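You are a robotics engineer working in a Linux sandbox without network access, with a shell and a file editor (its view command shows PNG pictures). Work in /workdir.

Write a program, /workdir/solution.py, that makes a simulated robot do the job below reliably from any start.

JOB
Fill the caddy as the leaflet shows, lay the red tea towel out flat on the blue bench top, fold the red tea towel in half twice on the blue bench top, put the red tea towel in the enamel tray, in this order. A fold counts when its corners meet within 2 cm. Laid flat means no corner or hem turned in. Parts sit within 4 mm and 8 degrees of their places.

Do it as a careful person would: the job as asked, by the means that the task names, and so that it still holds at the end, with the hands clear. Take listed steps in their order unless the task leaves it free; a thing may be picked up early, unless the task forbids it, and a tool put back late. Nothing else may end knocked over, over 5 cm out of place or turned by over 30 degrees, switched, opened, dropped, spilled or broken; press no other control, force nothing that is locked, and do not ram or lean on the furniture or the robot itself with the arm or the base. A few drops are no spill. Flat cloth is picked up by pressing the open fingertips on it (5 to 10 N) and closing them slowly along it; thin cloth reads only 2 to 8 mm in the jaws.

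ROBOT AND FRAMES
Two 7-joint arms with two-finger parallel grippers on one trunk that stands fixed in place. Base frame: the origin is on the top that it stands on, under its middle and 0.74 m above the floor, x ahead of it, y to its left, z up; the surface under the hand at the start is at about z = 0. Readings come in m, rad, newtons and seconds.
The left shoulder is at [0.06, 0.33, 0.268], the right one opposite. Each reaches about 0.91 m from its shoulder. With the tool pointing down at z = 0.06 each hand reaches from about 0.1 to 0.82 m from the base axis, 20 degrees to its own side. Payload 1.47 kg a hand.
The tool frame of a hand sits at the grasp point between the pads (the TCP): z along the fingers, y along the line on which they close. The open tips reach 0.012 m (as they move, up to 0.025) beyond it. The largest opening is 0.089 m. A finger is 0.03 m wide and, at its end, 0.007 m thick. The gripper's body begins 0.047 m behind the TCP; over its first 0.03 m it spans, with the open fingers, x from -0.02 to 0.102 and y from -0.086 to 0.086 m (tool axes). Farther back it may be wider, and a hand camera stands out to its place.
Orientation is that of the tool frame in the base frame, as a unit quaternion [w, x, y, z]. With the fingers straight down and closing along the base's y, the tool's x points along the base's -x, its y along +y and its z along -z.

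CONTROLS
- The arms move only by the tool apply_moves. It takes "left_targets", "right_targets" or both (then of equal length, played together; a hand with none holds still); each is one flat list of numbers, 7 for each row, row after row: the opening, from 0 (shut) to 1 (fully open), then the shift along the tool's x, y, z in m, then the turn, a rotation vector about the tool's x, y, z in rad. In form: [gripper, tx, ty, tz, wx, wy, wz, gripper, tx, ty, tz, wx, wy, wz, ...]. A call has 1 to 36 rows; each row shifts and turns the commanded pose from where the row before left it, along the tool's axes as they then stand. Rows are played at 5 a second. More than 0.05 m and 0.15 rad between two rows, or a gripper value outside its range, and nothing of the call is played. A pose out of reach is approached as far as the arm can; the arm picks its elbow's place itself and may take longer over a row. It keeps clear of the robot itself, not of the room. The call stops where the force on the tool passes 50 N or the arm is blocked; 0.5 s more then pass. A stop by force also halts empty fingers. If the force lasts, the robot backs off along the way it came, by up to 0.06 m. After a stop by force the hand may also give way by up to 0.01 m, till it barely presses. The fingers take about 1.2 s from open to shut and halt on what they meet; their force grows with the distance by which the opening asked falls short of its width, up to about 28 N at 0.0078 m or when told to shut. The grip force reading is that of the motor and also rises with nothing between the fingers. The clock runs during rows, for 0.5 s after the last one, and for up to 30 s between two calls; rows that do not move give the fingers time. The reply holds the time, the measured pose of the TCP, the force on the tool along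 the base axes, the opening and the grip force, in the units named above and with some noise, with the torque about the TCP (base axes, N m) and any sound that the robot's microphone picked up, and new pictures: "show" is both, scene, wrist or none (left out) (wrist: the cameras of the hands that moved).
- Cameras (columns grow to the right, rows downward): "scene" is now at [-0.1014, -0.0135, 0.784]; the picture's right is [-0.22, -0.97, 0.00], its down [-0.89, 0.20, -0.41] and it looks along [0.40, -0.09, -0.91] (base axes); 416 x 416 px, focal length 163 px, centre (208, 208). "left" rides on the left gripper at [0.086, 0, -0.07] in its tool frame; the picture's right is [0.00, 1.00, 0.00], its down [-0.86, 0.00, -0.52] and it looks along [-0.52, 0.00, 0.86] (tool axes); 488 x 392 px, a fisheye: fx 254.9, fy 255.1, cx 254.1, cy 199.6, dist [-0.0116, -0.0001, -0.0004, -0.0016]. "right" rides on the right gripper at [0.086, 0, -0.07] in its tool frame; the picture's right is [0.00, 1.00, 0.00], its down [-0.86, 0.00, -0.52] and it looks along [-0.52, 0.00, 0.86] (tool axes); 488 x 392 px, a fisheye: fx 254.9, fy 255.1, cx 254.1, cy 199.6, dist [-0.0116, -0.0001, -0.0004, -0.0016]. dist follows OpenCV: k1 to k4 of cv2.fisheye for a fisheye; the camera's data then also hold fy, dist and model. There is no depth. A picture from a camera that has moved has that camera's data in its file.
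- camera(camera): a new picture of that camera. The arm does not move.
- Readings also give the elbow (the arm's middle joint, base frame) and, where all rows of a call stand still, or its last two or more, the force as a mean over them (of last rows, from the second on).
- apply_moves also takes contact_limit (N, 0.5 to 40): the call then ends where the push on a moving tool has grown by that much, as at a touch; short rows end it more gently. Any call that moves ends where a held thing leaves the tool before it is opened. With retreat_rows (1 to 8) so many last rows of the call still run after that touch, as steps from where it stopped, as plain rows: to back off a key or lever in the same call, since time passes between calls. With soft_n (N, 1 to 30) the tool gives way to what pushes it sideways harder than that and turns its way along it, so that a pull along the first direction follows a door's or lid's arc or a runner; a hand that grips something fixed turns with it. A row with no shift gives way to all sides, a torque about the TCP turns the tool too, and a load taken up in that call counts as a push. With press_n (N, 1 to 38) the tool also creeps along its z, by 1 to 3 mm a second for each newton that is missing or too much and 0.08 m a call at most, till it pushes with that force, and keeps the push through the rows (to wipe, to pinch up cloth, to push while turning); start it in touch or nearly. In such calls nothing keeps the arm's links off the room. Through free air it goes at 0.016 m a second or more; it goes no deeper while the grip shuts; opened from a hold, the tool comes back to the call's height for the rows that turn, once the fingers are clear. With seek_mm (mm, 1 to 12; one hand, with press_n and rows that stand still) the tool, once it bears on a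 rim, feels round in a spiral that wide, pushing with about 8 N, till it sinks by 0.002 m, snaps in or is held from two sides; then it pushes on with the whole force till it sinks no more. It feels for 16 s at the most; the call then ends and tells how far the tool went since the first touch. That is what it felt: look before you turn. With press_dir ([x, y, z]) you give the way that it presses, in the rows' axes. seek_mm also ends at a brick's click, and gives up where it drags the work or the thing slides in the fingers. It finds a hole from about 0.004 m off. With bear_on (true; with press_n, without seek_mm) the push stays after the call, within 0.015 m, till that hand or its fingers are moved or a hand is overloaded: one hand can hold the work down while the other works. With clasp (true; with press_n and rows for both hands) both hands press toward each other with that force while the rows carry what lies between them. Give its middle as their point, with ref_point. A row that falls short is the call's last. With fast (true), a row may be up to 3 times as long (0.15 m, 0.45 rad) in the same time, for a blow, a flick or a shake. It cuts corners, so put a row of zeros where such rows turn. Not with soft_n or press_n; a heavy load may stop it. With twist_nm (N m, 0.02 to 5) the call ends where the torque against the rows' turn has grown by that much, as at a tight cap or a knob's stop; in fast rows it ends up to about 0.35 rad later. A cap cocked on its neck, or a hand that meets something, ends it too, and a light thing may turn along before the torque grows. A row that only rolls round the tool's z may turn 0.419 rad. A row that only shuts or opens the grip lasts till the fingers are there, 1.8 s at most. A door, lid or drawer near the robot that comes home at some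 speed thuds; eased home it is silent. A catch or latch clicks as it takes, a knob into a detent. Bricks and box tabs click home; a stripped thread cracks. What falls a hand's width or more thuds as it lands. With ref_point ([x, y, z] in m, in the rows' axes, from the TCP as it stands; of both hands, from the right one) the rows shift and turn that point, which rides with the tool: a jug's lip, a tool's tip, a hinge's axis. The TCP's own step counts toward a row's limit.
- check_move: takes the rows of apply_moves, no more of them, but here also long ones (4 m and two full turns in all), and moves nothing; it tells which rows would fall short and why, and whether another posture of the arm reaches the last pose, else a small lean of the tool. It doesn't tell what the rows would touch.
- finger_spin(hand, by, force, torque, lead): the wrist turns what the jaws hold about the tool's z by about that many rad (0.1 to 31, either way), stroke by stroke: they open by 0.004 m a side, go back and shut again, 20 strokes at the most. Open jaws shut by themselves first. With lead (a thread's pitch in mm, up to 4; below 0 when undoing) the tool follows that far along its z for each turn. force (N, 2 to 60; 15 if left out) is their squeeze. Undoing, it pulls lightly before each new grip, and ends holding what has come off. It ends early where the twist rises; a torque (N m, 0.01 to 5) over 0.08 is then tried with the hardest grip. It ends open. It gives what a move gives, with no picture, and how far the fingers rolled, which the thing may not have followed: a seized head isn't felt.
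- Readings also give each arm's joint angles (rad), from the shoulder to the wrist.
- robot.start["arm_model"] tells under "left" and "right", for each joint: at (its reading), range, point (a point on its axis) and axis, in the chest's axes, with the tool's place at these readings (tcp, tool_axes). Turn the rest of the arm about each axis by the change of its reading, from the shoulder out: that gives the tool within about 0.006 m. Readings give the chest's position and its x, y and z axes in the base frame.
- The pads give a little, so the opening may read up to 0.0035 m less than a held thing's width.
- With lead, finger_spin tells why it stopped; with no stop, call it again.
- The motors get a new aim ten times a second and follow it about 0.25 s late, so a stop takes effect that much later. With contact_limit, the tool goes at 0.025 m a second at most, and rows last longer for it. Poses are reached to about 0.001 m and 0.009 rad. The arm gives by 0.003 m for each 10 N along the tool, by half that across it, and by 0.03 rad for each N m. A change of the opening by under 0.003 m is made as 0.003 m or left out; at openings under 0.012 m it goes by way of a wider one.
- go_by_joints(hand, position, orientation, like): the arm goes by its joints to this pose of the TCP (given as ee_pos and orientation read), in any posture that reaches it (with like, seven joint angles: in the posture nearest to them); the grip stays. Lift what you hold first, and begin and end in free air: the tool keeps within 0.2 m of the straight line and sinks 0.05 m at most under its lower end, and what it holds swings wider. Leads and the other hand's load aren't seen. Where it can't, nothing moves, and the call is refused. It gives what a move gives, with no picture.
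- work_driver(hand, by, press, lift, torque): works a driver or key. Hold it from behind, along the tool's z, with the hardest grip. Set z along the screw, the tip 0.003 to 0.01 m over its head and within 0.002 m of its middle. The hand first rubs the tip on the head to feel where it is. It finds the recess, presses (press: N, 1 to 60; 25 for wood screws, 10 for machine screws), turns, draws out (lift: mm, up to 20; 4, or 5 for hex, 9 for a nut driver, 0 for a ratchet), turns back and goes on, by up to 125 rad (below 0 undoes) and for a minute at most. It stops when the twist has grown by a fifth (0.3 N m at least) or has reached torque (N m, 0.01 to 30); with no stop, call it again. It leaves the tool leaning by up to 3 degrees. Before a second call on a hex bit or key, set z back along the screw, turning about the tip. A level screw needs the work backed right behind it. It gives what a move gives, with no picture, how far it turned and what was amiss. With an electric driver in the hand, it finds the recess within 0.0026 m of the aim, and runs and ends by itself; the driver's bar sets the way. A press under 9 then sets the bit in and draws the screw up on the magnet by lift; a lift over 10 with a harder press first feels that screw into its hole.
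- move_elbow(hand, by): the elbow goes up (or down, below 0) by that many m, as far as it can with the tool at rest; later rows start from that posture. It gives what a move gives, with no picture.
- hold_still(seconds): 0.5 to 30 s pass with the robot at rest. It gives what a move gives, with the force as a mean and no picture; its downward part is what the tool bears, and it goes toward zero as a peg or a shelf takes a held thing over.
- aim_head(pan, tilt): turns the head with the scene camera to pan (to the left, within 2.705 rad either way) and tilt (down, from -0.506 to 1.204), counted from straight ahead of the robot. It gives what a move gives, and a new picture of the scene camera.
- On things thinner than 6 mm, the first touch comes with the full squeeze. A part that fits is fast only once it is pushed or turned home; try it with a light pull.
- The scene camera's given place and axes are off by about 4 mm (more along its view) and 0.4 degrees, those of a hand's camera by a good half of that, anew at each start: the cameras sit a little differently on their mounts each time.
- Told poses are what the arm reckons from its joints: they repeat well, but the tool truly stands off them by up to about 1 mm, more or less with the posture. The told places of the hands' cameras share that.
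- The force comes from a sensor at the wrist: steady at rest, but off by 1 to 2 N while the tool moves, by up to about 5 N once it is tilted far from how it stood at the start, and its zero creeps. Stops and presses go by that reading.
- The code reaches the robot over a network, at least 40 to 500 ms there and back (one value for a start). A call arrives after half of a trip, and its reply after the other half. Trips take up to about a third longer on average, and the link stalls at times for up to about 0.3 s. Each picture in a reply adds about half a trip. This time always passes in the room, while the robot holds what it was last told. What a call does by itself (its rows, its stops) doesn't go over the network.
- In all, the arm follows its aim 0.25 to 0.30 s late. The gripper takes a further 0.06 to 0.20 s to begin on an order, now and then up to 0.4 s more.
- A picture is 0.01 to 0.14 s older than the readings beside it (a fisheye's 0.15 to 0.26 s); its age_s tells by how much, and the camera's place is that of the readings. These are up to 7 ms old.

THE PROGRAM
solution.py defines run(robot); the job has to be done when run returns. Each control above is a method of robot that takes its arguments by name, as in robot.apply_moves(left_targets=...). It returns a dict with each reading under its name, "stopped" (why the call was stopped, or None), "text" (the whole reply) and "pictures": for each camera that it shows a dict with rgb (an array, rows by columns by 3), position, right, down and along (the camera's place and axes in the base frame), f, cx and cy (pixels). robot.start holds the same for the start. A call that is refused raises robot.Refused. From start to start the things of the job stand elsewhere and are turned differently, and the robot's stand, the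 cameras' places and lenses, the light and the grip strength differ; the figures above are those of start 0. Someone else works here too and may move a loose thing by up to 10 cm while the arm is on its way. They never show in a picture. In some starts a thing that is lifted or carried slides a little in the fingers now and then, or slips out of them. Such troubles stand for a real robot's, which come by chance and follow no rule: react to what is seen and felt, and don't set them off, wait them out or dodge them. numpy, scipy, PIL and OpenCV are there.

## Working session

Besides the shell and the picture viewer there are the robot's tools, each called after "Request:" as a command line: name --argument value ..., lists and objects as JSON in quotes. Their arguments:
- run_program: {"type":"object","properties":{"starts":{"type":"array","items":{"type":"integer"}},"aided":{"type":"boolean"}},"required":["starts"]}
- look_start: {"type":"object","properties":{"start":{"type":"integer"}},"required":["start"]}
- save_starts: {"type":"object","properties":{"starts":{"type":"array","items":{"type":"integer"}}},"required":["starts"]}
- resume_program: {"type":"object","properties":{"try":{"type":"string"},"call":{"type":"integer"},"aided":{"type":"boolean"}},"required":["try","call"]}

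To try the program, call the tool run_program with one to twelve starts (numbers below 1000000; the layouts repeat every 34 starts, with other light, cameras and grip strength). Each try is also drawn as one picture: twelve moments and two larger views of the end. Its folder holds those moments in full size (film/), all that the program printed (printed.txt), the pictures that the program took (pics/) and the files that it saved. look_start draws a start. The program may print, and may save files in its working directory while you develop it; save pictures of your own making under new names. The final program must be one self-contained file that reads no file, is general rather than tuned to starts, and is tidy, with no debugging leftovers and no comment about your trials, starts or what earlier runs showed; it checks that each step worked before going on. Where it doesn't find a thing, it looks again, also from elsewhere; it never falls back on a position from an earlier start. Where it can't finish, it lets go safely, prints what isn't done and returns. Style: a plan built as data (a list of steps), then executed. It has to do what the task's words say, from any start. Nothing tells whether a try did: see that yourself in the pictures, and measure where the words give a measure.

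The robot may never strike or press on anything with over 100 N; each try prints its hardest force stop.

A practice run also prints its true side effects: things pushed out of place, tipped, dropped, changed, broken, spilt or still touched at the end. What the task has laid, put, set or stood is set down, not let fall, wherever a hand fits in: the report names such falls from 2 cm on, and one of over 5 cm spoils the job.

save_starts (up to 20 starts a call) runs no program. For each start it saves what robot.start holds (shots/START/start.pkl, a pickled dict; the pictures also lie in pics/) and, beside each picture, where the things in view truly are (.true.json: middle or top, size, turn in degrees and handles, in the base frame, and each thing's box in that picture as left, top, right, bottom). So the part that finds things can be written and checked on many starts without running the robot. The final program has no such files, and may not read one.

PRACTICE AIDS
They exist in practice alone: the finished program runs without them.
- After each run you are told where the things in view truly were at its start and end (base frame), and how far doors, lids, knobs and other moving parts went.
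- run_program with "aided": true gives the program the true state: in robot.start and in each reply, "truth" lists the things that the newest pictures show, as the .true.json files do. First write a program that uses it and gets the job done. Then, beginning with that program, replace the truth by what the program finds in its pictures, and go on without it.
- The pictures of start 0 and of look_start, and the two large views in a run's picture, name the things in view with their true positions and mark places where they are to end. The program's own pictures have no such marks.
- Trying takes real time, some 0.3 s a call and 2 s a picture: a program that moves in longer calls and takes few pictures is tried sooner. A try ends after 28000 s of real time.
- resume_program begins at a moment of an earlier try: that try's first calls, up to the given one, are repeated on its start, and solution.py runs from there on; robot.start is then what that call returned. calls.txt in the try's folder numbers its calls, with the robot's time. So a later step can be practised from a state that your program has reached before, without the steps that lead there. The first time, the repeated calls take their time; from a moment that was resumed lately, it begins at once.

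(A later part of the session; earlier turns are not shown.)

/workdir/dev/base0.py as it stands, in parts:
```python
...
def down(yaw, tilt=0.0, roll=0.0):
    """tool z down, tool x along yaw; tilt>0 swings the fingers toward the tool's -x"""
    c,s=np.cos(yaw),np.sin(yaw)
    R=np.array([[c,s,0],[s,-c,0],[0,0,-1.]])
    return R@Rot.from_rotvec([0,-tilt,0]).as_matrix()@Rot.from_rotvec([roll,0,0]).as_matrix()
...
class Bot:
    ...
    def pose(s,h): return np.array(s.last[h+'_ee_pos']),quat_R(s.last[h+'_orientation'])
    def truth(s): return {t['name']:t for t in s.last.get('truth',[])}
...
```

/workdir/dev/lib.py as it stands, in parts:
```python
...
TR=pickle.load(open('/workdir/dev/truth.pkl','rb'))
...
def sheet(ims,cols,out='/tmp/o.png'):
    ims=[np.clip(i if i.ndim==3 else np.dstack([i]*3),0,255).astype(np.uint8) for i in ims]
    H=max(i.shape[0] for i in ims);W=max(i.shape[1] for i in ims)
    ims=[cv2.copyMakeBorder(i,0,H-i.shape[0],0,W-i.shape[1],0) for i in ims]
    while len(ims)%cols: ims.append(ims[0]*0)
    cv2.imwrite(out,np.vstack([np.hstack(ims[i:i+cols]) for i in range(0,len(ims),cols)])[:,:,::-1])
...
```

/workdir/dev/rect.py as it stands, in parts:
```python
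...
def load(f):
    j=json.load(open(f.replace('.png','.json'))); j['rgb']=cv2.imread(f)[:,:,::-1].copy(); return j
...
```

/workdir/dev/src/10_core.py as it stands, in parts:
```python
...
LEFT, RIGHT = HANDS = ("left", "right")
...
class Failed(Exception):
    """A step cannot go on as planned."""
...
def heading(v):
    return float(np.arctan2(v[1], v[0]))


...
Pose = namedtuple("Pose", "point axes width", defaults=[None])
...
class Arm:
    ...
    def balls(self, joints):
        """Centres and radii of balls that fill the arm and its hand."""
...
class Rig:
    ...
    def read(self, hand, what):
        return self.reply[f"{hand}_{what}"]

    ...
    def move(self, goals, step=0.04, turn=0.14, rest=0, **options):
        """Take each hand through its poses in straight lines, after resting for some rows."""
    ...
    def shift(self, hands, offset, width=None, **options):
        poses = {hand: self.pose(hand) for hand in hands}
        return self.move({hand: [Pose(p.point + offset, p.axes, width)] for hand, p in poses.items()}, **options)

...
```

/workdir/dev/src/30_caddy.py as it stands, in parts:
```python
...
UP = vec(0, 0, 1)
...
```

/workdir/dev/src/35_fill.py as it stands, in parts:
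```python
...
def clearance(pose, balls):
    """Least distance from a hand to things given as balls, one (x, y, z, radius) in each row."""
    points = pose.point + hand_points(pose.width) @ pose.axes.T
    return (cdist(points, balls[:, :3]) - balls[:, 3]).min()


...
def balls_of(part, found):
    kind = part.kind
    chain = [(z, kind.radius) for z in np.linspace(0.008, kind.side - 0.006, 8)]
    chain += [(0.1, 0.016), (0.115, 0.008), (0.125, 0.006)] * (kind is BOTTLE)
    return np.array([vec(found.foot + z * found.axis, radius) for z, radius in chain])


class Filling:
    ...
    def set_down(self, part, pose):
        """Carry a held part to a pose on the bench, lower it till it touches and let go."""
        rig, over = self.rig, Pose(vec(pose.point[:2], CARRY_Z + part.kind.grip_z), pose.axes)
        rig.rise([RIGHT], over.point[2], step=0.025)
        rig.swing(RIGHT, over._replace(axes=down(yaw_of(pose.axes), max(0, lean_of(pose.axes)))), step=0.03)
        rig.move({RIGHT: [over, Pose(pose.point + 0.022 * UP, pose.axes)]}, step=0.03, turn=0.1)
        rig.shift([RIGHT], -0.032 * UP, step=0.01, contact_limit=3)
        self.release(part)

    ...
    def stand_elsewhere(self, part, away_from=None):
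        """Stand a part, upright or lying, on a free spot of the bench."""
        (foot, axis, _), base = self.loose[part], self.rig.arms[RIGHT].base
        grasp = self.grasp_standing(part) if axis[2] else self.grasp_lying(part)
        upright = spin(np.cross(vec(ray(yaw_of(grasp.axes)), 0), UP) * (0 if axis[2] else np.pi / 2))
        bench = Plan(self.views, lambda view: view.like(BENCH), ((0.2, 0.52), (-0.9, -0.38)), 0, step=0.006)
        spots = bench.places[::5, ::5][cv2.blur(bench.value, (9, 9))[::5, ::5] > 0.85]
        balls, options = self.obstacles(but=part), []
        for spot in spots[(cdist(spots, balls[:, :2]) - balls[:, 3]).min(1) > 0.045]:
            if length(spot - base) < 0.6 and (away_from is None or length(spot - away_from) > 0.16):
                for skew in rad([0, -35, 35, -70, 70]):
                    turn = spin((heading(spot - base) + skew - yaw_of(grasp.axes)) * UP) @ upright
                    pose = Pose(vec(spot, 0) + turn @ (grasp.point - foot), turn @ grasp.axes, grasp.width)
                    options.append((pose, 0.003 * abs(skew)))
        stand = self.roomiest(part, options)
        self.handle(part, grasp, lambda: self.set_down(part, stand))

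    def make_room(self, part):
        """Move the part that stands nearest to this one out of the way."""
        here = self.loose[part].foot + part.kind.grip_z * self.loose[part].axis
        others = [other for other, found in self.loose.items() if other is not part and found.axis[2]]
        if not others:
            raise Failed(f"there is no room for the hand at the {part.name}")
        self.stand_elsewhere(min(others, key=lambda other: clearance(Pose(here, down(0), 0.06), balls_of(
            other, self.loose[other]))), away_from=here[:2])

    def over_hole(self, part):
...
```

```bash
cd /workdir; python3 - <<'E'
p='dev/src/35_fill.py'; s=open(p).read()
s=s.replace('''        rig.move({RIGHT: [over, Pose(pose.point + 0.022 * UP, pose.axes)]}, step=0.03, turn=0.1)
        rig.shift([RIGHT], -0.032 * UP, step=0.01, contact_limit=3)
''','''        rig.move({RIGHT: [over]}, turn=0.1)
        rig.move({RIGHT: [Pose(pose.point - 0.01 * UP, pose.axes)]}, step=0.01, contact_limit=3)
''')
s=s.replace('''                    options.append((pose, 0.003 * abs(skew)))
''','''                    wrist = pose.point - 0.27 * pose.axes[:, 2]
                    if cdist([wrist], balls[:, :3]).min() > 0.17:
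                        options.append((pose, 0.002 * abs(skew) - 0.03 * min(wrist[1], -0.35)))
''')
s=s.replace('''        others = [other for other, found in self.loose.items() if other is not part and found.axis[2]]
        if not others:
            raise Failed(f"there is no room for the hand at the {part.name}")
        self.stand_elsewhere(min(others, key=lambda other: clearance(Pose(here, down(0), 0.06), balls_of(
            other, self.loose[other]))), away_from=here[:2])
''','''        rooms = {other: clearance(Pose(here, down(0), 0.06), balls_of(other, found))
                 for other, found in self.loose.items() if other is not part and found.axis[2]}
        if min(rooms.values(), default=1) > 0.05:
            raise Failed(f"there is no room for the hand at the {part.name}")
        self.stand_elsewhere(min(rooms, key=rooms.get), away_from=here[:2])
''')
open(p,'w').write(s)
E
grep -n "def " dev/base0.py | tr '\n' ';' | cut -c1-1500; echo; sed -n 1,51p dev/base1.py
```

```text
6:def log(*a): print(*a,file=LOG);8:def quat_R(q): return Rot.from_quat([q[1],q[2],q[3],q[0]]).as_matrix();9:def down(yaw, tilt=0.0, roll=0.0):;14:def yaw_of(R): return np.arctan2(R[0,1],-R[1,1]);16:def wrap(a): return (a+np.pi)%(2*np.pi)-np.pi;18:    def __init__(s,robot):;22:    def pose(s,h): return np.array(s.last[h+'_ee_pos']),quat_R(s.last[h+'_orientation']);23:    def truth(s): return {t['name']:t for t in s.last.get('truth',[])};24:    def send(s,rows,**kw):;33:    def multi(s,paths,step=0.04,turn=0.14,**kw):;47:    def go(s,h,*wps,**kw): return s.multi({h:wps},**kw);48:    def goto(s,h,q,yaw,tilt=0,roll=0,**kw):;55:    def rel(s,h,d,**kw):;57:    def jaws(s,hs,g,n=1,extra=0,**kw):;62:    def look(s,c):;68:    def az(s,h,p): return np.arctan2(*(np.array(p)[:2]-SH[h])[::-1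]);69:    def goto2(s,tg,**kw):;76:    def pinch(s,tg,w=0.03,f=6,z=0.034):;83:    def carry(s,hs,offs,**kw):;86:    def corners(s):;88:def unit(v): v=np.array(v,float); return v/np.linalg.norm(v);89:def ang(v): return np.arctan2(v[1],v[0]);90:def rot2(v,a): return np.array([v[0]*np.cos(a)-v[1]*np.sin(a),v[0]*np.sin(a)+v[1]*np.cos(a)]);

def slide(b,tg,f=4,step=0.012):
    """tg: hand->(list of xy, list of yaw)"""
    for h in tg: b.grip[h]=0
    b.goto2({h:([*P[0],0.08],Y[0]) for h,(P,Y) in tg.items()})
    b.goto2({h:([*P[0],0.032],Y[0]) for h,(P,Y) in tg.items()},step=0.025)
    rows={h:[[0]*7]*5 for h in tg}
    n=int(max(np.linalg.norm(P[1]-P[0]) for P,Y in tg.values())/step)+1
    for h,(P,Y) in tg.items():
        for k in range(n):
            R=down(Y[0]+(Y[1]-Y[0])*k/n)
            rows[h]=rows[h]+[[0,*(R.T@np.array([*(P[1]-P[0]),0])/n),0,0,-(Y[1]-Y[0])/n]]
    b.send(rows,press_n=f)
    b.carry(list(tg),[[0,0,0.1]])
def frame(c):
    u=rot2(unit(c[1]-c[3]),-np.arctan2(0.31,0.45)); v=rot2(u,np.pi/2)
    return (c[1]+c[3])/2,u,v
def pin(b,h,p,yaw,f=8):
    b.grip[h]=0
    b.goto2({h:([*p,0.09],yaw)}); b.goto2({h:([*p,0.032],yaw)},step=0.025)
    b.send({h:[[0]*7]*5},press_n=f,bear_on=True)
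def overview(b,m):
    b.goto2({'left':([0.4,0.12,0.2],D(-30))})
    b.goto2({'right':([m[0]+0.02,m[1],0.22],D(0),D(-20))})
    b.look('right')
def flatten(b,M):
    c=b.corners()[:,:2]; m,u,v=frame(c)
    U=np.array([0,1.]);V=np.array([-1.,0]); da=ang(U)-ang(u)
    loc={'left':(0.11,0.105),'right':(-0.165,-0.105)}
    slide(b,{h:([m+a*u+e*v,M+a*U+e*V],[D(-20),D(-20)+da]) for h,(a,e) in loc.items()},step=0.006)
    b.look('right')
    c=b.corners()[:,:2]; m,u,v=frame(c)
    f2=m-0.225*u+0.155*v; n=unit(f2-c[2])
    pin(b,'left',c[2]-0.16*n,D(-25))
    slide(b,{'right':([c[2]+0.015*n,f2-0.025*n],[ang(n)+np.pi/2]*2)})
    b.look('right')
    b.carry(['left'],[[0,0,0.08]])
    c=b.corners()[:,:2]
    f0=m+0.225*u-0.155*v; n=unit(f0-c[0])
    pin(b,'right',c[0]-0.17*n,D(-20))
    slide(b,{'left':([c[0]+0.015*n,f0-0.03*n],[ang(n)-np.pi/2]*2)})
    b.carry(['right'],[[0,0,0.08]])
    overview(b,M)
def square(b,M):
    U=np.array([0,1.]);V=np.array([-1.,0])
    S=np.array([[1,-1],[1,1],[-1,1],[-1,-1]])
    tgt=np.array([M+0.225*s[0]*U+0.155*s[1]*V for s in S]); ins=np.array([-0.03*(s[0]*U+s[1]*V) for s in S])
    for i,j in[(1,3),(0,2)]:
        c=b.corners()[:,:2]
        slide(b,{h:([c[k]+ins[k],tgt[k]+ins[k]],[D(-25)]*2) for h,k in(('left',i),('right',j))},step=0.006)
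        b.look('right')
    overview(b,M)
```

```bash
cd /workdir; grep -n "^def " dev/base1.py | cut -c1-140; ls runs/057_start0/ runs/057_start0/pics; python3 -c "
import pickle
T=pickle.load(open('dev/truth.pkl','rb'))
print(type(T), list(T[0].keys()) if isinstance(T[0],dict) else [t['name'] for t in T[0]])
t=T[0]
for k in t:
    if 'towel' in k or 'tray' in k or 'bench' in k: print(t[k])
"
```

```text
1:def slide(b,tg,f=4,step=0.012):
14:def frame(c):
17:def pin(b,h,p,yaw,f=8):
21:def overview(b,m):
25:def flatten(b,M):
43:def square(b,M):
52:def fold1(b,w=0.034,g=0.027,f=9,roll=0):
72:def lay(b,hs,P0,d,L,yaw,z0=0.026,n=8,pic=True):
76:def hang1(b,a=0.2,w=0.05,f=8,xe=0.32):
97:def rolled(yaw,d,rho):
100:def lay(b,hs,P1,d,L,yaw,drag=0.05,rho=0,zend=0.034,z0=0.026,step=0.015):
106:def hang1(b,a=0.2,w=0.05,f=8,xe=0.48,bias=0,sg=1,**kw):
125:def unpinch(b,hs,w,f=4):
130:def pinch2(b,tg,w,f,dw=0.005):
137:def stat(b,trials,a=0.2):
155:def pinch2(b,tg,w,f,dw=0.005,z=0.032):
163:def gaps(b):
166:def hang1(b,a=0.2,w=0.037,f=9,xe=0.48):
192:def hang2(b,w=0.04,f=9,xe=0.29):
207:def pairpose(c,z,a,d,t):
211:def under1(b,w=0.038,f=10,g=0.026,xl=0.5,ins=0.022,rel=0.034,ahead=0.04):
238:def smooth_release(b,d,f=3,w=0.045,hs=LR):
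247:def grab(b,G,Y,w,f,need,z=0.032):
255:def under1(b,w=0.038,f=10,g=0.026,xl=0.5,ins=0.022,ahead=0.036):
275:def pair(b,pts,step=0.025,turn=0.14,d=0.122,t=D(4)):
278:def under2(b,w=0.045,f=12,g=0.03,xl=0.28,yc=-0.19,ahead=0.04):
296:def jl(b,h,tag=''):
326:def travel(b,h,p,yaw,tilt=0):
329:def duo(b,pts,d,yl,yr,step=0.025,turn=0.09):
342:def bring(b,E,zs):
345:def op1(b,w=0.038,f=10,g=0.026,ins=0.022,xl=0.29,ahead=0.036):
358:def op2(b,w=0.042,f=12,g=0.028,ins=0.022,xl=0.36,ahead=0.04):
371:def pinch3(b,tg,w,f,z=0.032,dw=0.005):
381:def grab3(b,tg,w,f,need,z=0.032):
389:def duo2(b,pts,yl,yr,step=0.025,turn=0.09,hold=0):
402:def start_duo(b):
405:def op1(b,w=0.038,f=10,T=0.052,ins=0.022,xl=0.27,rho=D(-30),pull=0.005,lead=0.008,f2=3):
420:def drag(b,h,p,d,f,yaw=0,step=0.005):
429:def swung(arm,p,R,side):
437:def travel(b,h,p,yaw,tilt=0,side=0):
440:def spread(b,tg,w,f=6):
446:def statA(b,trials,ins=0.03):
463:def duo2(b,pts,yl,yr,step=0.025,turn=0.09,hold=0):
476:def mid_stat(b,IJ,u):
481:def letgo(b,d,w=0.03):
483:def approach(b,tg):
486:def survey(b,m):
488:def opA(b,w=0.038,f=10,bias=0,ins=0.03,pull=0.004,xe=0.49,y=-0.24,drag=0.04):
497:def opB(b,w=0.042,f=12,bias=0,ins=0.025,pull=0.003,ye=-0.27,drag=0.04):
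507:def spread(b,n,w=0.055,f=8,w0=0,hs=LR):
513:def upright(b,h):
515:def fold_back(b,m,e,T,d,Y,z0,rho=D(-40),short=0.004,zl=0.004,f2=8):
521:def op1(b,w=0.038,f=10,T=0.06,ins=0.022,xl=0.285,pull=0.005,**kw):
532:def statE(b,trials,ins=0.022):
544:def survey(b,m):
547:def fold_back(b,m,e,T,d,Y,z0,rho=D(-35),short=0.002,zl=0.004,f2=8,wo=0.042):
553:def turn(b,p,q,y0,y1,f=6,w=0.085):
559:def op2(b,w=0.04,f=12,T=0.047,ins=0.022,d0=0.165,xl=0.33,pull=0.003,**kw):
570:def respread(b,m,e,d,Y,s0=0.035,w0=0.055,w1=0.088,f=8,z=0.004):
576:def op1(b,w=0.038,f=10,T=0.063,ins=0.022,xl=0.285,pull=0.005,**kw):
588:def stat2(b,trials):
600:def cs(b,tag,cam='right'):
602:def opB(b,w=0.044,f=10,bias=0,ins=0.017,ins2=0.025,pull=0.003,ye=-0.15,graze=0.06):
612:def rel4(b,tag,h,i,j):
615:def op2b(b,w=0.044,f=10,T=0.049,Th=0.0465,ins=0.015,d0=0.19,xl=0.29,y=-0.22,pull=0.003,wo=0.05,f2=8,rho=D(-35),zl=0.008,short=0.002,re=T
631:def leanR(n,yaw,rho):
633:def push(b,tg,w,f,rho=D(6),z=0.034,dw=0.004,stop=0):
646:def stat3(b,trials,ins=0.015):
658:def stat3(b,trials,ins=0.015,pics=False,IJ=((0,3),(1,2))):
675:def stat4(b,trials,ins=0.015,pics=False,IJ=((0,),(3,)),flip=0):
692:def arc(b,tg,Lh,rho0,rho1,hold,zend=0.012,peak=0.8,step=0.02):
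701:def over1(b,TL=0.033,TR=0.033,f=8,rho=3,rho1=25,ins=0.015,hold=0.03,wipe=0.035):
715:def pat(b,tg,f=6,back=0.022,n0=4):
722:def unhand(b,tg,wo=0.035,rise=0.25):
728:def over2(b,T=0.033,f=8,rho=5,rho1=25,g=0.015,hold=0.033,peak=0.8,w=0.045,zend=0.016):
738:def arc(b,tg,zp,rho0,rho1,hold,zend=0.012,step=0.02,tail=0.012):
746:def over1(b,T=0.033,f=8,rho=1.5,rho1=10,ins=0.015,hold=0.033,zp=0.10):
756:def glide(b,h,path,f=6,w=0.085,step=0.008,turn=0.06):
766:def glide2(b,loc,path,f=5,w=0.085,step=0.008,turn=0.06):
782:def tipL(w): return 0.026-0.013*(w/0.089)**2.5
783:def rows_of(P):
788:def anchored(a,z,n,yaw,rho,w):
791:def scoop(b,tg,seq,f=5,pics=False):
802:def fold2(b,edge=0.59,seq=((20,.045),(20,.036),(20,.028),(18,.023),(12,.02),(6,.017),(0,.014),(0,0),(0,0),(0,0)),ins=0.005,side=0.06,pic
810:def outer(e,s,z,n,yaw,rho,w):
813:def page(b,tg,seq,rho=D(30),w=0.075,pics=False):
824:def fold2(b,seq=((-0.011,-0.03),(-0.011,-0.012),(-0.016,-0.002),(-0.022,0.008)),side=0.06,pics=False,yaw=D(90),ex=0.004,rho=D(30)):
831:def tippose(t,n,y,rho):
833:def fold2b(b,side=0.06,hold=0.022,rho1=-20,zend=0.016,xp=0.69):
841:def fold2b(b,side=0.06,hold=0.022,rho1=-20,zend=0.016,xp=0.69,arcp=((0.29,0.13,0),(0.2,0.15,0),(0.125,0.11,.5),(0.055,0.052,1))):
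850:def fold2b(b,side=0.06,hold=0.022,rho1=-20,zend=0.016,xp=0.69,off=0.03,arcp=((0.29,0.13,0,0),(0.2,0.15,0,.7),(0.125,0.11,.5,1),(0.055,0.
859:def transfer(b,T=0.04,w=0.062,zl=0.07,along=0.10,f=8,h='left',W=0.158,ty=0.045,tx=0.395,rho=3):
869:def survey(b):
runs/057_start0/:
calls.txt
film
film.png
log.txt
pics
printed.txt
solution.py

runs/057_start0/pics:
000_left.json
000_left.png
000_right.json
000_right.png
000_scene.json
000_scene.png
004_left.json
004_left.png
006_right.json
006_right.png
009_right.json
009_right.png
011_right.json
011_right.png
014_right.json
014_right.png
016_right.json
016_right.png
019_right.json
019_right.png
<class 'dict'> ['sauce caddy', 'tomato sauce bottle', 'mustard bottle', 'relish bottle', 'salt pot', 'pepper pot', 'herb pot', 'red tea towel', 'blue bench top', 'towel tray', 'leaflet', 'enamel tray']
{'name': 'red tea towel', 'centre': [0.312, -0.293, 0.003], 'corners': [[0.483, -0.504, 0.004], [0.443, -0.172, 0.011], [0.136, -0.082, 0.004], [0.164, -0.372, 0.008]], 'top_z': 0.025, 'own_corners': [[0.385, -0.255, 0.002], [0.136, -0.082, 0.004], [0.298, -0.318, 0.002], [0.483, -0.504, 0.004]], 'lies_open': 0.72, 'box': [374, 178, 507, 290]}
{'name': 'blue bench top', 'top': [0.24, -0.3, 0.0], 'size': [1.38, 0.7], 'yaw': 90.0}
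{'name': 'towel tray', 'top': [0.395, 0.045, 0.004], 'size': [0.217, 0.292], 'yaw': 90.0}
{'name': 'enamel tray', 'centre': [0.395, 0.045, 0.015], 'size': [0.225, 0.3, 0.03], 'yaw': 90.0, 'tilt': 0, 'foot_top_z': [0.0, 0.03], 'box': [458, 211, 535, 297]}
```

```bash
cd /workdir; sed -n '631,645p;715,727p;738,755p;766,790p;810,832p;850,880p' dev/base1.py; sed -n '9,13p;33,46p;69,87p' dev/base0.py; tail -22 runs/051_start29/solution.py | sed -n '/^def run/,$p'; for r in 016 047 049 054 056; do echo == $r; sed -n '/^def run/,$p' runs/${r}_start29/solution.py | tail -n +2; done
```

```text
def leanR(n,yaw,rho):
    return Rot.from_rotvec(rho*np.array([-n[1],n[0],0])).as_matrix()@down(yaw)
def push(b,tg,w,f,rho=D(6),z=0.034,dw=0.004,stop=0):
    """tg: hand->(anchor xy, direction to the edge, yaw); outer finger lower by rho"""
    for h in tg: b.grip[h]=w/OPEN
    b.goto2({h:([*(p+n*w/2),z+0.02],y) for h,(p,n,y) in tg.items()})
    P={}
    for h,(p,n,y) in tg.items():
        R=leanR(n,y,rho); P[h]=[(np.array([*(p+n*w/2),z-0.024])-0.024*R[:,2],R)]
    b.multi(P,step=0.02)
    k=int(np.ceil((w-0.016)/dw)); ws=[w]*5+list(np.linspace(w,0.016,k+1)[1:])+[0,0,0]; rows={}
    for h,(p,n,y) in tg.items():
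        R=b.pose(h)[1]; b.grip[h]=0
        rows[h]=[[x/OPEN,*(R.T@np.array([*(n*(max(x,0.003)-max(px,0.003))/2),0])),0,0,0] for px,x in zip([w]+ws,ws)]
    return b.send(rows,press_n=f)
def pat(b,tg,f=6,back=0.022,n0=4):
    """tg: hand->(xy to press, outward, yaw)"""
    for h in tg: b.grip[h]=0
    b.goto2({h:([*(p-n*back),0.075],y) for h,(p,n,y) in tg.items()})
    b.goto2({h:([*(p-n*back),0.042],y) for h,(p,n,y) in tg.items()},step=0.02)
    b.goto2({h:([*p,0.031],y) for h,(p,n,y) in tg.items()},step=0.01)
    b.send({h:[[0]*7]*n0 for h in tg},press_n=f); b.carry(list(tg),[[0,0,0.04]])
def unhand(b,tg,wo=0.035,rise=0.25):
    rows={}
    for h,(q,n,y) in tg.items():
        R=b.pose(h)[1]; b.grip[h]=wo/OPEN; ws=[0,*np.linspace(0.013,wo,4),wo]
        rows[h]=[[x/OPEN,*(R.T@np.array([*(n*(x-px)/4),(x-px)*rise])),0,0,0] for px,x in zip([0]+ws,ws)]
    b.send(rows)
def arc(b,tg,zp,rho0,rho1,hold,zend=0.012,step=0.02,tail=0.012):
    P={h:[] for h in tg}
    for h,(q,n,y) in tg.items():
        p,R=b.pose(h); t0=p+0.026*R[:,2]; t1=np.array([*(q-n*hold),zend]); U=np.linalg.norm((t1-t0)[:2])
        for s,z in ((0.5*zp/U,0.5*zp+0.005),(zp/U,zp),(max(zp/U+0.02,1-(tail+(zp-zend)*1.2)/U),zp),(1-(tail+0.6*(zp-zend))/U,(zp+zend)/2),(1-tail/U,zend),(1,zend)):
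            t=t0+(t1-t0)*s; t[2]=z
            R=leanR(n,y,-rho0+(rho1+rho0)*s); P[h].append((t-0.026*R[:,2],R))
    b.multi(P,step=step,turn=0.1)
def over1(b,T=0.033,f=8,rho=1.5,rho1=10,ins=0.015,hold=0.033,zp=0.10):
    c=b.corners()[:,:2]; e=unit(c[0]-c[3]); n=rot2(e,-np.pi/2); a=ang(e)
    tg={'left':(c[0]-ins*e-T*n,n,a+np.pi),'right':(c[3]+ins*e-T*n,n,a)}
    for h in LR: travel(b,h,[*tg[h][0],0.12],tg[h][2])
    push(b,tg,0.045,f,D(rho),z=0.032); b.carry(LR,[[-0.01,0,0.012]])
    log('STAT',[b.last[h+'_gripper_width'] for h in tg],[b.last[h+'_finger_force'] for h in tg]); b.look('left'); cs(b,'up'); rel4(b,'L','left',0,0); rel4(b,'R','right',3,3)
    tg={'left':(c[1]-ins*e,-n,a+np.pi),'right':(c[2]+ins*e,-n,a)}
    arc(b,tg,zp,D(rho),D(rho1),hold); b.look('left'); cs(b,'landed')
    unhand(b,tg,wo=0.06,rise=0); b.carry(LR,[[-0.005,0,0.05]]); b.look('left'); cs(b,'open')
    pat(b,{h:(q-n*0.01,n,y) for h,(q,n,y) in tg.items()}); b.look('left'); cs(b,'pat')
def glide2(b,loc,path,f=5,w=0.085,step=0.008,turn=0.06):
    """loc: hand->(local xy, local yaw); path: list of (centre, angle)"""
    at=lambda h,C,a:(np.array(C)+rot2(loc[h][0],a),loc[h][1]+a)
    for h in loc:
        b.grip[h]=w/OPEN; p,y=at(h,*path[0]); travel(b,h,[*p,0.12],y)
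    b.goto2({h:([*at(h,*path[0])[0],0.05],at(h,*path[0])[1]) for h in loc})
    b.goto2({h:([*at(h,*path[0])[0],0.022 if w>0.06 else 0.032],at(h,*path[0])[1]) for h in loc},step=0.02)
    rows={h:[[w/OPEN]+[0]*6]*5 for h in loc}
    for (C0,a0),(C1,a1) in zip(path,path[1:]):
        C0=np.array(C0);C1=np.array(C1)
        n=int(max(np.linalg.norm(at(h,C1,a1)[0]-at(h,C0,a0)[0]) for h in loc)/step)+1
        for k in range(n):
            for h in loc:
                p,y=at(h,C0+(C1-C0)*k/n,a0+(a1-a0)*k/n); q,y1=at(h,C0+(C1-C0)*(k+1)/n,a0+(a1-a0)*(k+1)/n)
                rows[h]=rows[h]+[[w/OPEN,*(down(y).T@np.array([*(q-p),0])),0,0,-(y1-y)]]
    b.send(rows,press_n=f); b.carry(list(loc),[[0,0,0.12]])
def tipL(w): return 0.026-0.013*(w/0.089)**2.5
def rows_of(P):
    out=[]
    for (p,R,_),(q,Q,w) in zip(P,P[1:]):
        out.append([w/OPEN,*(R.T@(q-p)),*Rot.from_matrix(R.T@Q).as_rotvec()])
    return out
def anchored(a,z,n,yaw,rho,w):
    R=leanR(n,yaw,rho); m=R[:,1]*np.sign(R[:2,1]@n)
    return np.array([*a,z])+m*max(w,0.004)/2-R[:,2]*tipL(w),R,w
def outer(e,s,z,n,yaw,rho,w):
    R=leanR(n,yaw,rho); m=R[:,1]*np.sign(R[:2,1]@n)
    return np.array([*(e+s*n),z])-m*max(w,0.004)/2-R[:,2]*tipL(w),R,w
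def page(b,tg,seq,rho=D(30),w=0.075,pics=False):
    """tg: hand->(edge point,n,yaw); seq: outer tip (s,z)"""
    for h in tg: b.grip[h]=w/OPEN
    b.multi({h:[outer(e,s,z,n,y,rho,w)[:2] for s,z in((0.015,0.03),(0.015,seq[0][1]),seq[0])] for h,(e,n,y) in tg.items()},step=0.02)
    if pics: b.look(list(tg)[0])
    for s,z in seq[1:]:
        b.multi({h:[outer(e,s,z,n,y,rho,w)[:2]] for h,(e,n,y) in tg.items()},step=0.005)
        if pics: b.look(list(tg)[0])
    ws=[*np.linspace(w,0.014,8),0,0]
    b.send({h:rows_of([outer(e,*seq[-1],n,y,rho,x) for x in ws]) for h,(e,n,y) in tg.items()})
    for h in tg: b.grip[h]=0
def fold2(b,seq=((-0.011,-0.03),(-0.011,-0.012),(-0.016,-0.002),(-0.022,0.008)),side=0.06,pics=False,yaw=D(90),ex=0.004,rho=D(30)):
    h='right'; c=b.corners()[:,:2]; far=(c[2]+c[3])/2; near=(c[0]+c[1])/2; n=unit(far-near); e=rot2(n,np.pi/2)
    g=far+side*e+ex*n; y=ang(n)+yaw
    travel(b,'left',[0.3,0.15,0.15],D(-30)); travel(b,h,[*g,0.12],y)
    page(b,{h:(g,n,y)},seq,rho=rho,pics=pics)
    b.carry([h],[[0.005,0,0.015]]); log('STAT',b.last[h+'_gripper_width'],b.last[h+'_finger_force']); cs(b,'up')
    return n,e,y
def tippose(t,n,y,rho):
    R=leanR(n,y,rho); return np.array(t)-0.026*R[:,2],R
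def fold2b(b,side=0.06,hold=0.022,rho1=-20,zend=0.016,xp=0.69,off=0.03,arcp=((0.29,0.13,0,0),(0.2,0.15,0,.7),(0.125,0.11,.5,1),(0.055,0.052,1,1),(0.02,0.025,1,0.4))):
    h='right'; p,R=b.pose(h); y=yaw_of(R); n=rot2(np.array([1.,0]),y-D(90)); e=rot2(n,np.pi/2); t=p+0.026*R[:,2]
    s=xp-t[0]
    b.go(h,tippose([*(t[:2]+n*s*0.4),0.04],n,y,D(15)),tippose([*(t[:2]+n*s),0.075],n,y,0),step=0.015,turn=0.08)
    cs(b,'pulled'); c=b.corners()[:,:2]; near=(c[0]+c[1])/2; q=near+side*e+hold*n
    P=[tippose([*(q+n*s+e*o*off),z],n,y,D(r*rho1)) for s,z,r,o in(*arcp,(0.005,zend,1,0),(0,zend,1,0))]
    b.go(h,*P[:2],step=0.02,turn=0.1); b.look(h); b.go(h,*P[2:3],step=0.02,turn=0.1); b.look(h); b.go(h,*P[3:4],step=0.02,turn=0.1); b.look(h)
    b.go(h,*P[4:],step=0.02,turn=0.1); cs(b,'landed')
    unhand(b,{h:(q,-n,y)},wo=0.05,rise=0); b.carry([h],[[-0.01,0,0.05]]); b.goto2({h:([*(q+0.1*n),0.15],y)}); cs(b,'end')
def transfer(b,T=0.04,w=0.062,zl=0.07,along=0.10,f=8,h='left',W=0.158,ty=0.045,tx=0.395,rho=3):
    b.goto2({'right':([0.4,-0.42,0.2],D(30))})
    c=b.corners()[:,:2]; k=c[0]; n=np.array([0,1.]); u=np.array([1.,0]); y=0.0
    a=k+along*u+(W-T)*n
    travel(b,h,[*a,0.12],y); b.look(h)
    push(b,{h:(a,n,y)},w,f,D(rho),z=0.036); log('STAT',b.last[h+'_gripper_width'],b.last[h+'_finger_force']); cs(b,'grip',h)
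    x1=tx-0.112+along; yr=ty-0.1125; y1=ty+W/2-T
    P=[tippose(t,n,y,D(r)) for t,r in(([a[0],a[1]+0.012,0.03],20),([x1,yr-0.02,zl],30),([x1,yr+0.04,zl],30),([x1,y1-0.035,0.04],25),([x1,y1-0.005,0.018],20),([x1,y1,0.016],20))]
    b.go(h,*P[:2],step=0.015,turn=0.1); cs(b,'rim',h); b.go(h,*P[2:4],step=0.015,turn=0.1); cs(b,'over',h); b.go(h,*P[4:],step=0.015,turn=0.1); cs(b,'landed',h)
    unhand(b,{h:(a,n,y)},wo=0.045,rise=0); b.carry([h],[[0,0.005,0.05]]); b.goto2({h:([tx,ty,0.16],y)}); cs(b,'end',h)
def survey(b):
    h='right'; p,R=b.pose(h); b.go(h,([p[0],p[1],0.38],R),step=0.05)
    T=b.r.start['truth']; 
    travel(b,'left',[0.35,0.05,0.3],D(-20)); b.look('left')
    travel(b,h,[0.36,-0.63,0.36],D(0)); b.look(h)
    travel(b,h,[0.33,-0.72,0.33],D(-90)); b.look(h)
    travel(b,h,[0.33,-0.54,0.33],D(90)); b.look(h)
    k=np.array(b.truth()['sauce caddy']['centre'])
    travel(b,h,[k[0]-0.04,k[1],0.2],D(0)); b.look(h)
    travel(b,h,[0.25,-0.68,0.26],D(0),D(30)); b.look(h)
    travel(b,h,[0.38,-0.28,0.3],D(0)); b.look(h)
def down(yaw, tilt=0.0, roll=0.0):
    """tool z down, tool x along yaw; tilt>0 swings the fingers toward the tool's -x"""
    c,s=np.cos(yaw),np.sin(yaw)
    R=np.array([[c,s,0],[s,-c,0],[0,0,-1.]])
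    return R@Rot.from_rotvec([0,-tilt,0]).as_matrix()@Rot.from_rotvec([roll,0,0]).as_matrix()
    def multi(s,paths,step=0.04,turn=0.14,**kw):
        cur={h:s.pose(h) for h in paths}; rows={h:[] for h in paths}
        for k in range(len(next(iter(paths.values())))):
            n=1
            for h in paths:
                p,R=cur[h]; q,Q=paths[h][k]
                n=int(max(n,np.ceil(np.linalg.norm(np.array(q)-p)/step),np.ceil(Rot.from_matrix(R.T@Q).magnitude()/turn)))
            for h in paths:
                p,R=cur[h]; q,Q=paths[h][k]; q=np.array(q,float)
                w=Rot.from_matrix(R.T@Q).as_rotvec()/n; d=(q-p)/n; dR=Rot.from_rotvec(w).as_matrix()
                for i in range(n):
                    rows[h].append([s.grip[h],*(R.T@d),*w]); R=R@dR
                cur[h]=(q,Q)
        return s.send(rows,**kw)
    def goto2(s,tg,**kw):
        pl={};n=1
        for h,(q,yaw,*rest) in tg.items():
            p,R=s.pose(h); q=np.array(q,float)
            y0=yaw_of(R); a=wrap(y0-s.az(h,p)); b=wrap(yaw-s.az(h,q))
            y1=y0+(b-a)+wrap(s.az(h,q)-s.az(h,p)); n=max(n,int(abs(y1-y0)//1.5)+1); pl[h]=(p,q,y0,y1,rest)
        return s.multi({h:[(p+(q-p)*k/n,down(y0+(y1-y0)*k/n,*rest)) for k in range(1,n+1)] for h,(p,q,y0,y1,rest) in pl.items()},**kw)
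    def pinch(s,tg,w=0.03,f=6,z=0.034):
        for h in tg: s.grip[h]=w/OPEN
        s.goto2({h:([*p[:2],0.08],y) for h,(p,y) in tg.items()})
        s.goto2({h:([*p[:2],z],y) for h,(p,y) in tg.items()},step=0.02)
        ws=[w]*6+list(np.arange(w-0.005,0.0125,-0.005))+[0,0]
        for h in tg: s.grip[h]=0
        return s.send({h:[[x/OPEN,0,0,0,0,0,0] for x in ws] for h in tg},press_n=f)
    def carry(s,hs,offs,**kw):
        P={h:s.pose(h) for h in hs}
        return s.multi({h:[(P[h][0]+np.array(o),P[h][1]) for o in offs] for h in hs},**kw)
    def corners(s):
        return np.array(s.truth()['red tea towel']['own_corners'])
def run(robot):
    b=Bot(robot); b.look("right")
    fold2(b,pics=True)
== 016
    b=Bot(robot); b.look('right')
    b.goto2({'right':([0.42,-0.35,0.15],D(0),D(0))})
    hang1(b)
== 047
    b=Bot(robot); b.look("right")
    over1(b)
== 049
    b=Bot(robot); b.look("right")
    cs(b,"start"); b.carry(LR,[[0,0,0.1]])
    glide2(b,{"left":((0,0.15),D(-90)),"right":((0,-0.15),D(90))},[((0.285,-0.305),D(-0)),((0.285,-0.315),D(20)),((0.30,-0.30),D(45)),((0.35,-0.23),D(70)),((0.385,-0.175),D(90))],step=0.011)
    cs(b,"turned"); b.look("left"); b.look("scene")
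== 054
    b=Bot(robot); b.look("right")
    fold2(b,side=0.052); fold2b(b,side=0.052,hold=0.02,off=0.035)
== 056
    b=Bot(robot); b.look("right")
    transfer(b,along=0.08,zl=0.075)
```

```bash
cd /workdir; cat > /tmp/a.py <<'E'
exec(open('dev/lib.py').read())
ims=[]
for s in (0,3,6,9):
    fs=sorted(glob.glob(f'runs/057_start{s}/pics/*_right.png'))
    ims.append(cv2.imread(fs[-1])[:,:,::-1])
ims=[cv2.resize(i,None,fx=1.6,fy=1.6,interpolation=cv2.INTER_CUBIC) for i in ims]
sheet(ims,2)
E
python3 /tmp/a.py
```

```text
(no output)
```

View /tmp/o.png

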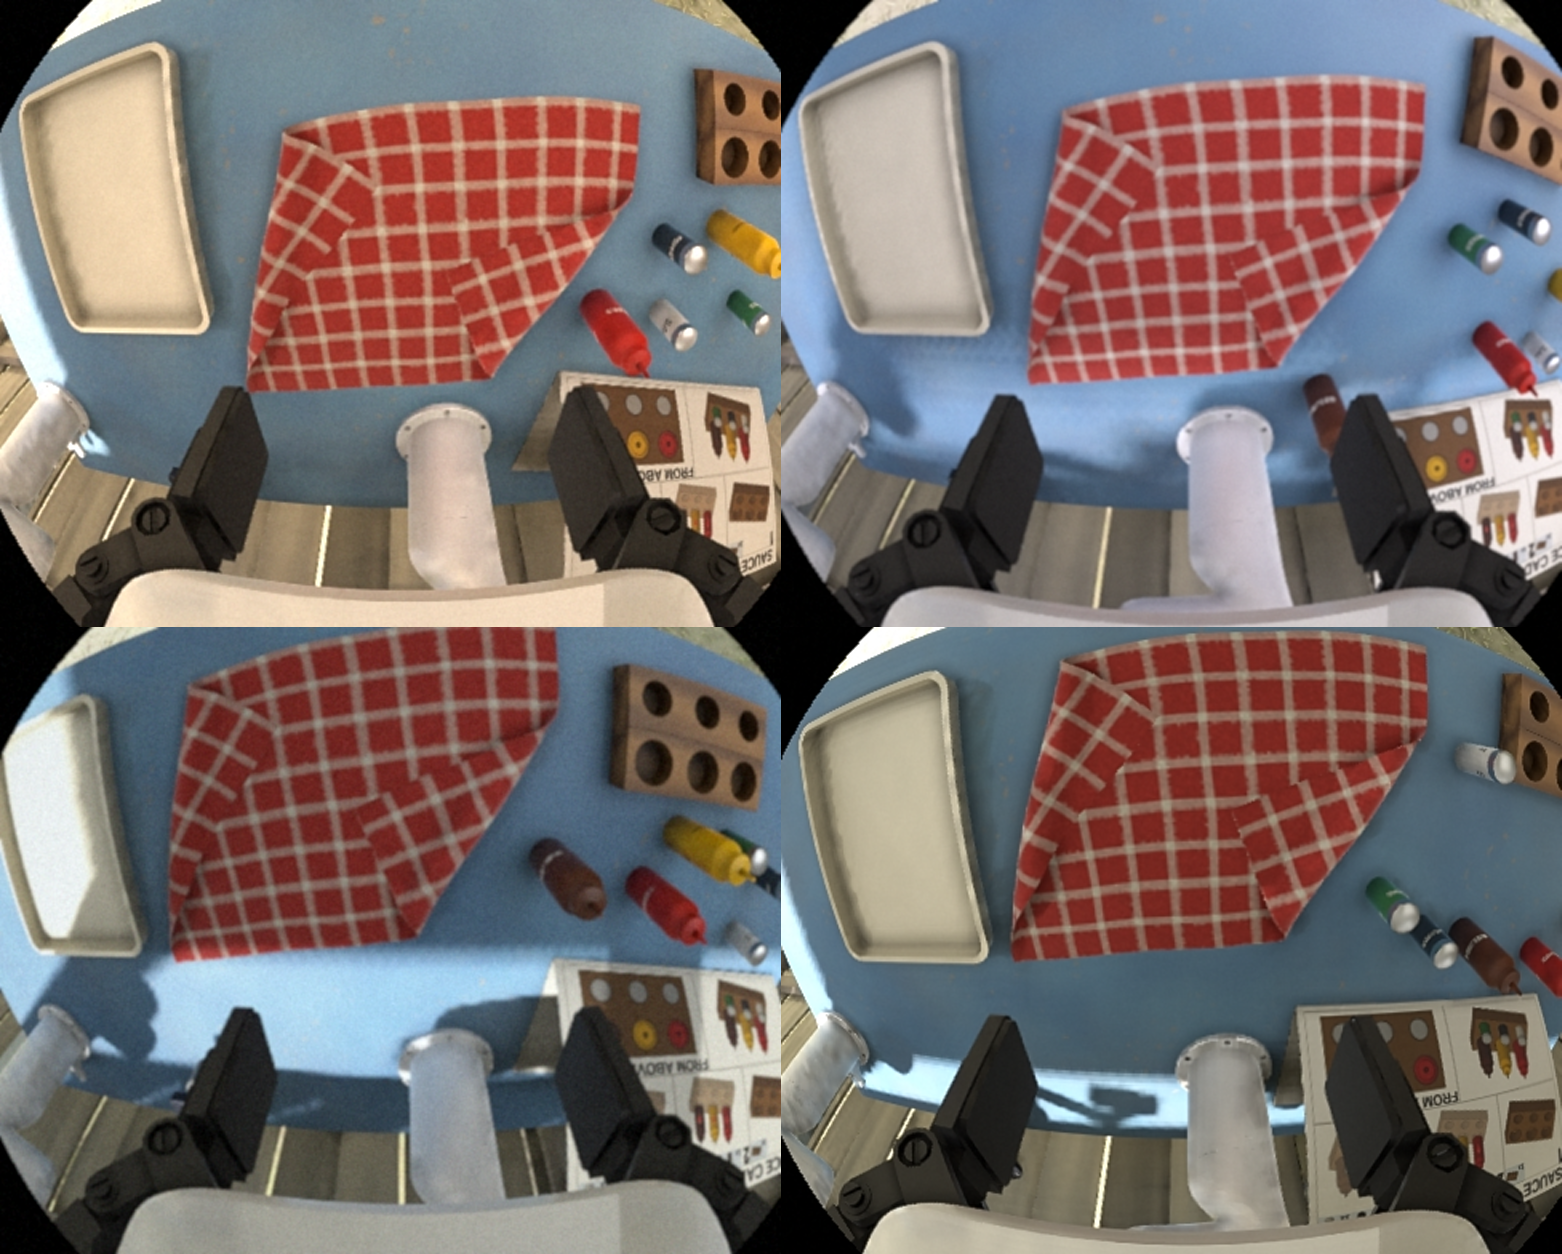

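```bash
cd /workdir; cat > /tmp/a.py <<'E'
exec(open('dev/lib.py').read())
print(TR[0]['leaflet'],TR[0]['sauce caddy'])
for l in range(34):
    t=TR[l]; c=np.array(t['red tea towel']['own_corners'])[:,:2]
    m=(c[1]+c[3])/2; a=np.degrees(heading(c[1]-c[3])-np.arctan2(.31,.45))-90
    k=t['sauce caddy']; tr=t['enamel tray']['centre']; b=t['blue bench top']['top']; lf=t['leaflet']
    print(l,'edge %.2f trayY %.4f'%(b[0]+.35,tr[1]-.1125),'towel %.3f %.3f %.0f'%(*m,a),'caddy %.3f %.3f %.0f'%(*k['centre'][:2],k['yaw']),'gap %.3f'%(tr[1]-.1125-k['centre'][1]-.094),'leaf %.3f %.3f %.0f'%(*lf['centre'][:2],lf['yaw']))
E
python3 /tmp/a.py; sed -n '/^def find_sheet/,/^def likeness/p' dev/src/30_caddy.py
```

```text
{'name': 'leaflet', 'centre': [0.045, -0.658, 0.133], 'size': [0.42, 0.193, 0.265], 'yaw': 81.0, 'tilt': 0, 'foot_top_z': [0.0, 0.265], 'box': [-8, 61, 537, 191]} {'name': 'sauce caddy', 'centre': [0.497, -0.673, 0.017], 'size': [0.188, 0.12, 0.034], 'yaw': 100.0, 'tilt': 0, 'foot_top_z': [0.0, 0.034], 'box': [233, 282, 322, 331]}
0 edge 0.59 trayY -0.0675 towel 0.309 -0.293 5 caddy 0.497 -0.673 100 gap 0.512 leaf 0.045 -0.658 81
1 edge 0.59 trayY -0.0175 towel 0.413 -0.248 7 caddy 0.516 -0.576 94 gap 0.465 leaf 0.037 -0.640 94
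2 edge 0.59 trayY -0.0675 towel 0.316 -0.291 7 caddy 0.481 -0.634 99 gap 0.473 leaf 0.069 -0.622 87
3 edge 0.59 trayY -0.0675 towel 0.329 -0.295 6 caddy 0.506 -0.653 86 gap 0.492 leaf 0.017 -0.722 94
4 edge 0.59 trayY -0.0675 towel 0.398 -0.303 4 caddy 0.490 -0.675 83 gap 0.514 leaf 0.038 -0.659 95
5 edge 0.59 trayY -0.0175 towel 0.371 -0.259 7 caddy 0.489 -0.702 72 gap 0.591 leaf 0.065 -0.679 81
6 edge 0.59 trayY 0.0325 towel 0.395 -0.201 7 caddy 0.489 -0.563 93 gap 0.501 leaf 0.113 -0.644 85
7 edge 0.54 trayY -0.0675 towel 0.331 -0.304 9 caddy 0.444 -0.643 94 gap 0.482 leaf 0.001 -0.740 83
8 edge 0.59 trayY -0.0175 towel 0.392 -0.237 7 caddy 0.496 -0.597 80 gap 0.486 leaf 0.025 -0.635 94
9 edge 0.59 trayY -0.0675 towel 0.400 -0.295 5 caddy 0.518 -0.706 90 gap 0.544 leaf 0.067 -0.619 90
10 edge 0.59 trayY -0.0675 towel 0.351 -0.289 7 caddy 0.507 -0.657 86 gap 0.496 leaf 0.095 -0.765 87
11 edge 0.59 trayY -0.0175 towel 0.362 -0.239 7 caddy 0.512 -0.637 93 gap 0.526 leaf 0.080 -0.700 93
12 edge 0.59 trayY -0.0675 towel 0.400 -0.296 4 caddy 0.519 -0.647 87 gap 0.486 leaf 0.066 -0.662 94
13 edge 0.59 trayY -0.0675 towel 0.342 -0.295 7 caddy 0.472 -0.648 73 gap 0.487 leaf -0.001 -0.630 88
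14 edge 0.59 trayY -0.0675 towel 0.369 -0.292 7 caddy 0.488 -0.777 93 gap 0.616 leaf 0.057 -0.686 83
15 edge 0.59 trayY -0.0675 towel 0.394 -0.306 3 caddy 0.500 -0.667 92 gap 0.506 leaf 0.049 -0.620 91
16 edge 0.59 trayY 0.0325 towel 0.391 -0.226 11 caddy 0.514 -0.582 88 gap 0.520 leaf 0.066 -0.636 93
17 edge 0.59 trayY -0.0675 towel 0.387 -0.313 3 caddy 0.491 -0.700 91 gap 0.538 leaf 0.033 -0.635 82
18 edge 0.59 trayY -0.0675 towel 0.395 -0.295 5 caddy 0.491 -0.749 -89 gap 0.588 leaf 0.050 -0.735 102
19 edge 0.59 trayY -0.0675 towel 0.394 -0.292 9 caddy 0.495 -0.703 -94 gap 0.541 leaf 0.080 -0.741 84
20 edge 0.59 trayY -0.0675 towel 0.412 -0.305 8 caddy 0.511 -0.697 85 gap 0.535 leaf 0.044 -0.647 85
21 edge 0.59 trayY -0.0675 towel 0.354 -0.285 7 caddy 0.466 -0.780 -93 gap 0.619 leaf 0.007 -0.717 91
22 edge 0.59 trayY -0.0675 towel 0.351 -0.287 6 caddy 0.486 -0.680 96 gap 0.519 leaf 0.017 -0.692 94
23 edge 0.54 trayY -0.0175 towel 0.365 -0.245 7 caddy 0.453 -0.595 93 gap 0.484 leaf 0.009 -0.670 93
24 edge 0.59 trayY -0.0675 towel 0.414 -0.307 6 caddy 0.506 -0.699 100 gap 0.537 leaf 0.077 -0.672 93
25 edge 0.59 trayY -0.0675 towel 0.375 -0.326 8 caddy 0.474 -0.631 93 gap 0.470 leaf 0.037 -0.758 82
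26 edge 0.59 trayY -0.0675 towel 0.386 -0.294 10 caddy 0.511 -0.732 105 gap 0.571 leaf 0.039 -0.713 80
27 edge 0.59 trayY -0.0675 towel 0.312 -0.289 9 caddy 0.499 -0.637 89 gap 0.476 leaf 0.069 -0.643 102
28 edge 0.59 trayY -0.0675 towel 0.371 -0.309 7 caddy 0.490 -0.638 95 gap 0.477 leaf 0.072 -0.689 81
29 edge 0.59 trayY -0.0675 towel 0.378 -0.293 10 caddy 0.470 -0.767 97 gap 0.606 leaf 0.049 -0.667 92
30 edge 0.59 trayY -0.0675 towel 0.375 -0.288 7 caddy 0.513 -0.635 94 gap 0.474 leaf 0.087 -0.652 91
31 edge 0.59 trayY 0.0325 towel 0.390 -0.235 12 caddy 0.505 -0.561 -89 gap 0.500 leaf 0.040 -0.653 99
32 edge 0.59 trayY -0.0675 towel 0.397 -0.299 9 caddy 0.501 -0.638 90 gap 0.477 leaf 0.036 -0.633 98
33 edge 0.54 trayY -0.0175 towel 0.332 -0.240 8 caddy 0.447 -0.584 -82 gap 0.473 leaf -0.013 -0.648 96
def find_sheet(views):
    """The middle of the leaflet's lower edge, and the way that it faces."""
    plan = Plan(views, lambda view: 1 - view.like(BENCH), ((-0.02, 0.32), (-1.1, -0.35)), 0, step=0.004)
    return plan.match(lambda local: (local[..., 0] < 0) & (local[..., 0] > -0.04) & (np.abs(local[..., 1]) < SHEET_WIDTH / 2),
                      (0.056, SHEET_WIDTH), rad(np.arange(-20, 21, 2)))[0]


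def facing(view, feet, axis, kind):
    """For parts at feet: the directions toward the camera and to the side, and the sine and cosine of the view."""
    sight = view.eye - feet - axis * kind.side / 2
    sight /= np.linalg.norm(sight, axis=-1, keepdims=True)
    side = np.cross(axis, sight)
    sine = np.linalg.norm(side, axis=-1, keepdims=True) + 1e-6
    return np.cross(side / sine, axis), side / sine, sine[..., 0], sight @ axis


def top_colour(part):
    return part.colour if part.kind is BOTTLE else CHROME


def likeness(views, part, feet, axis):
```

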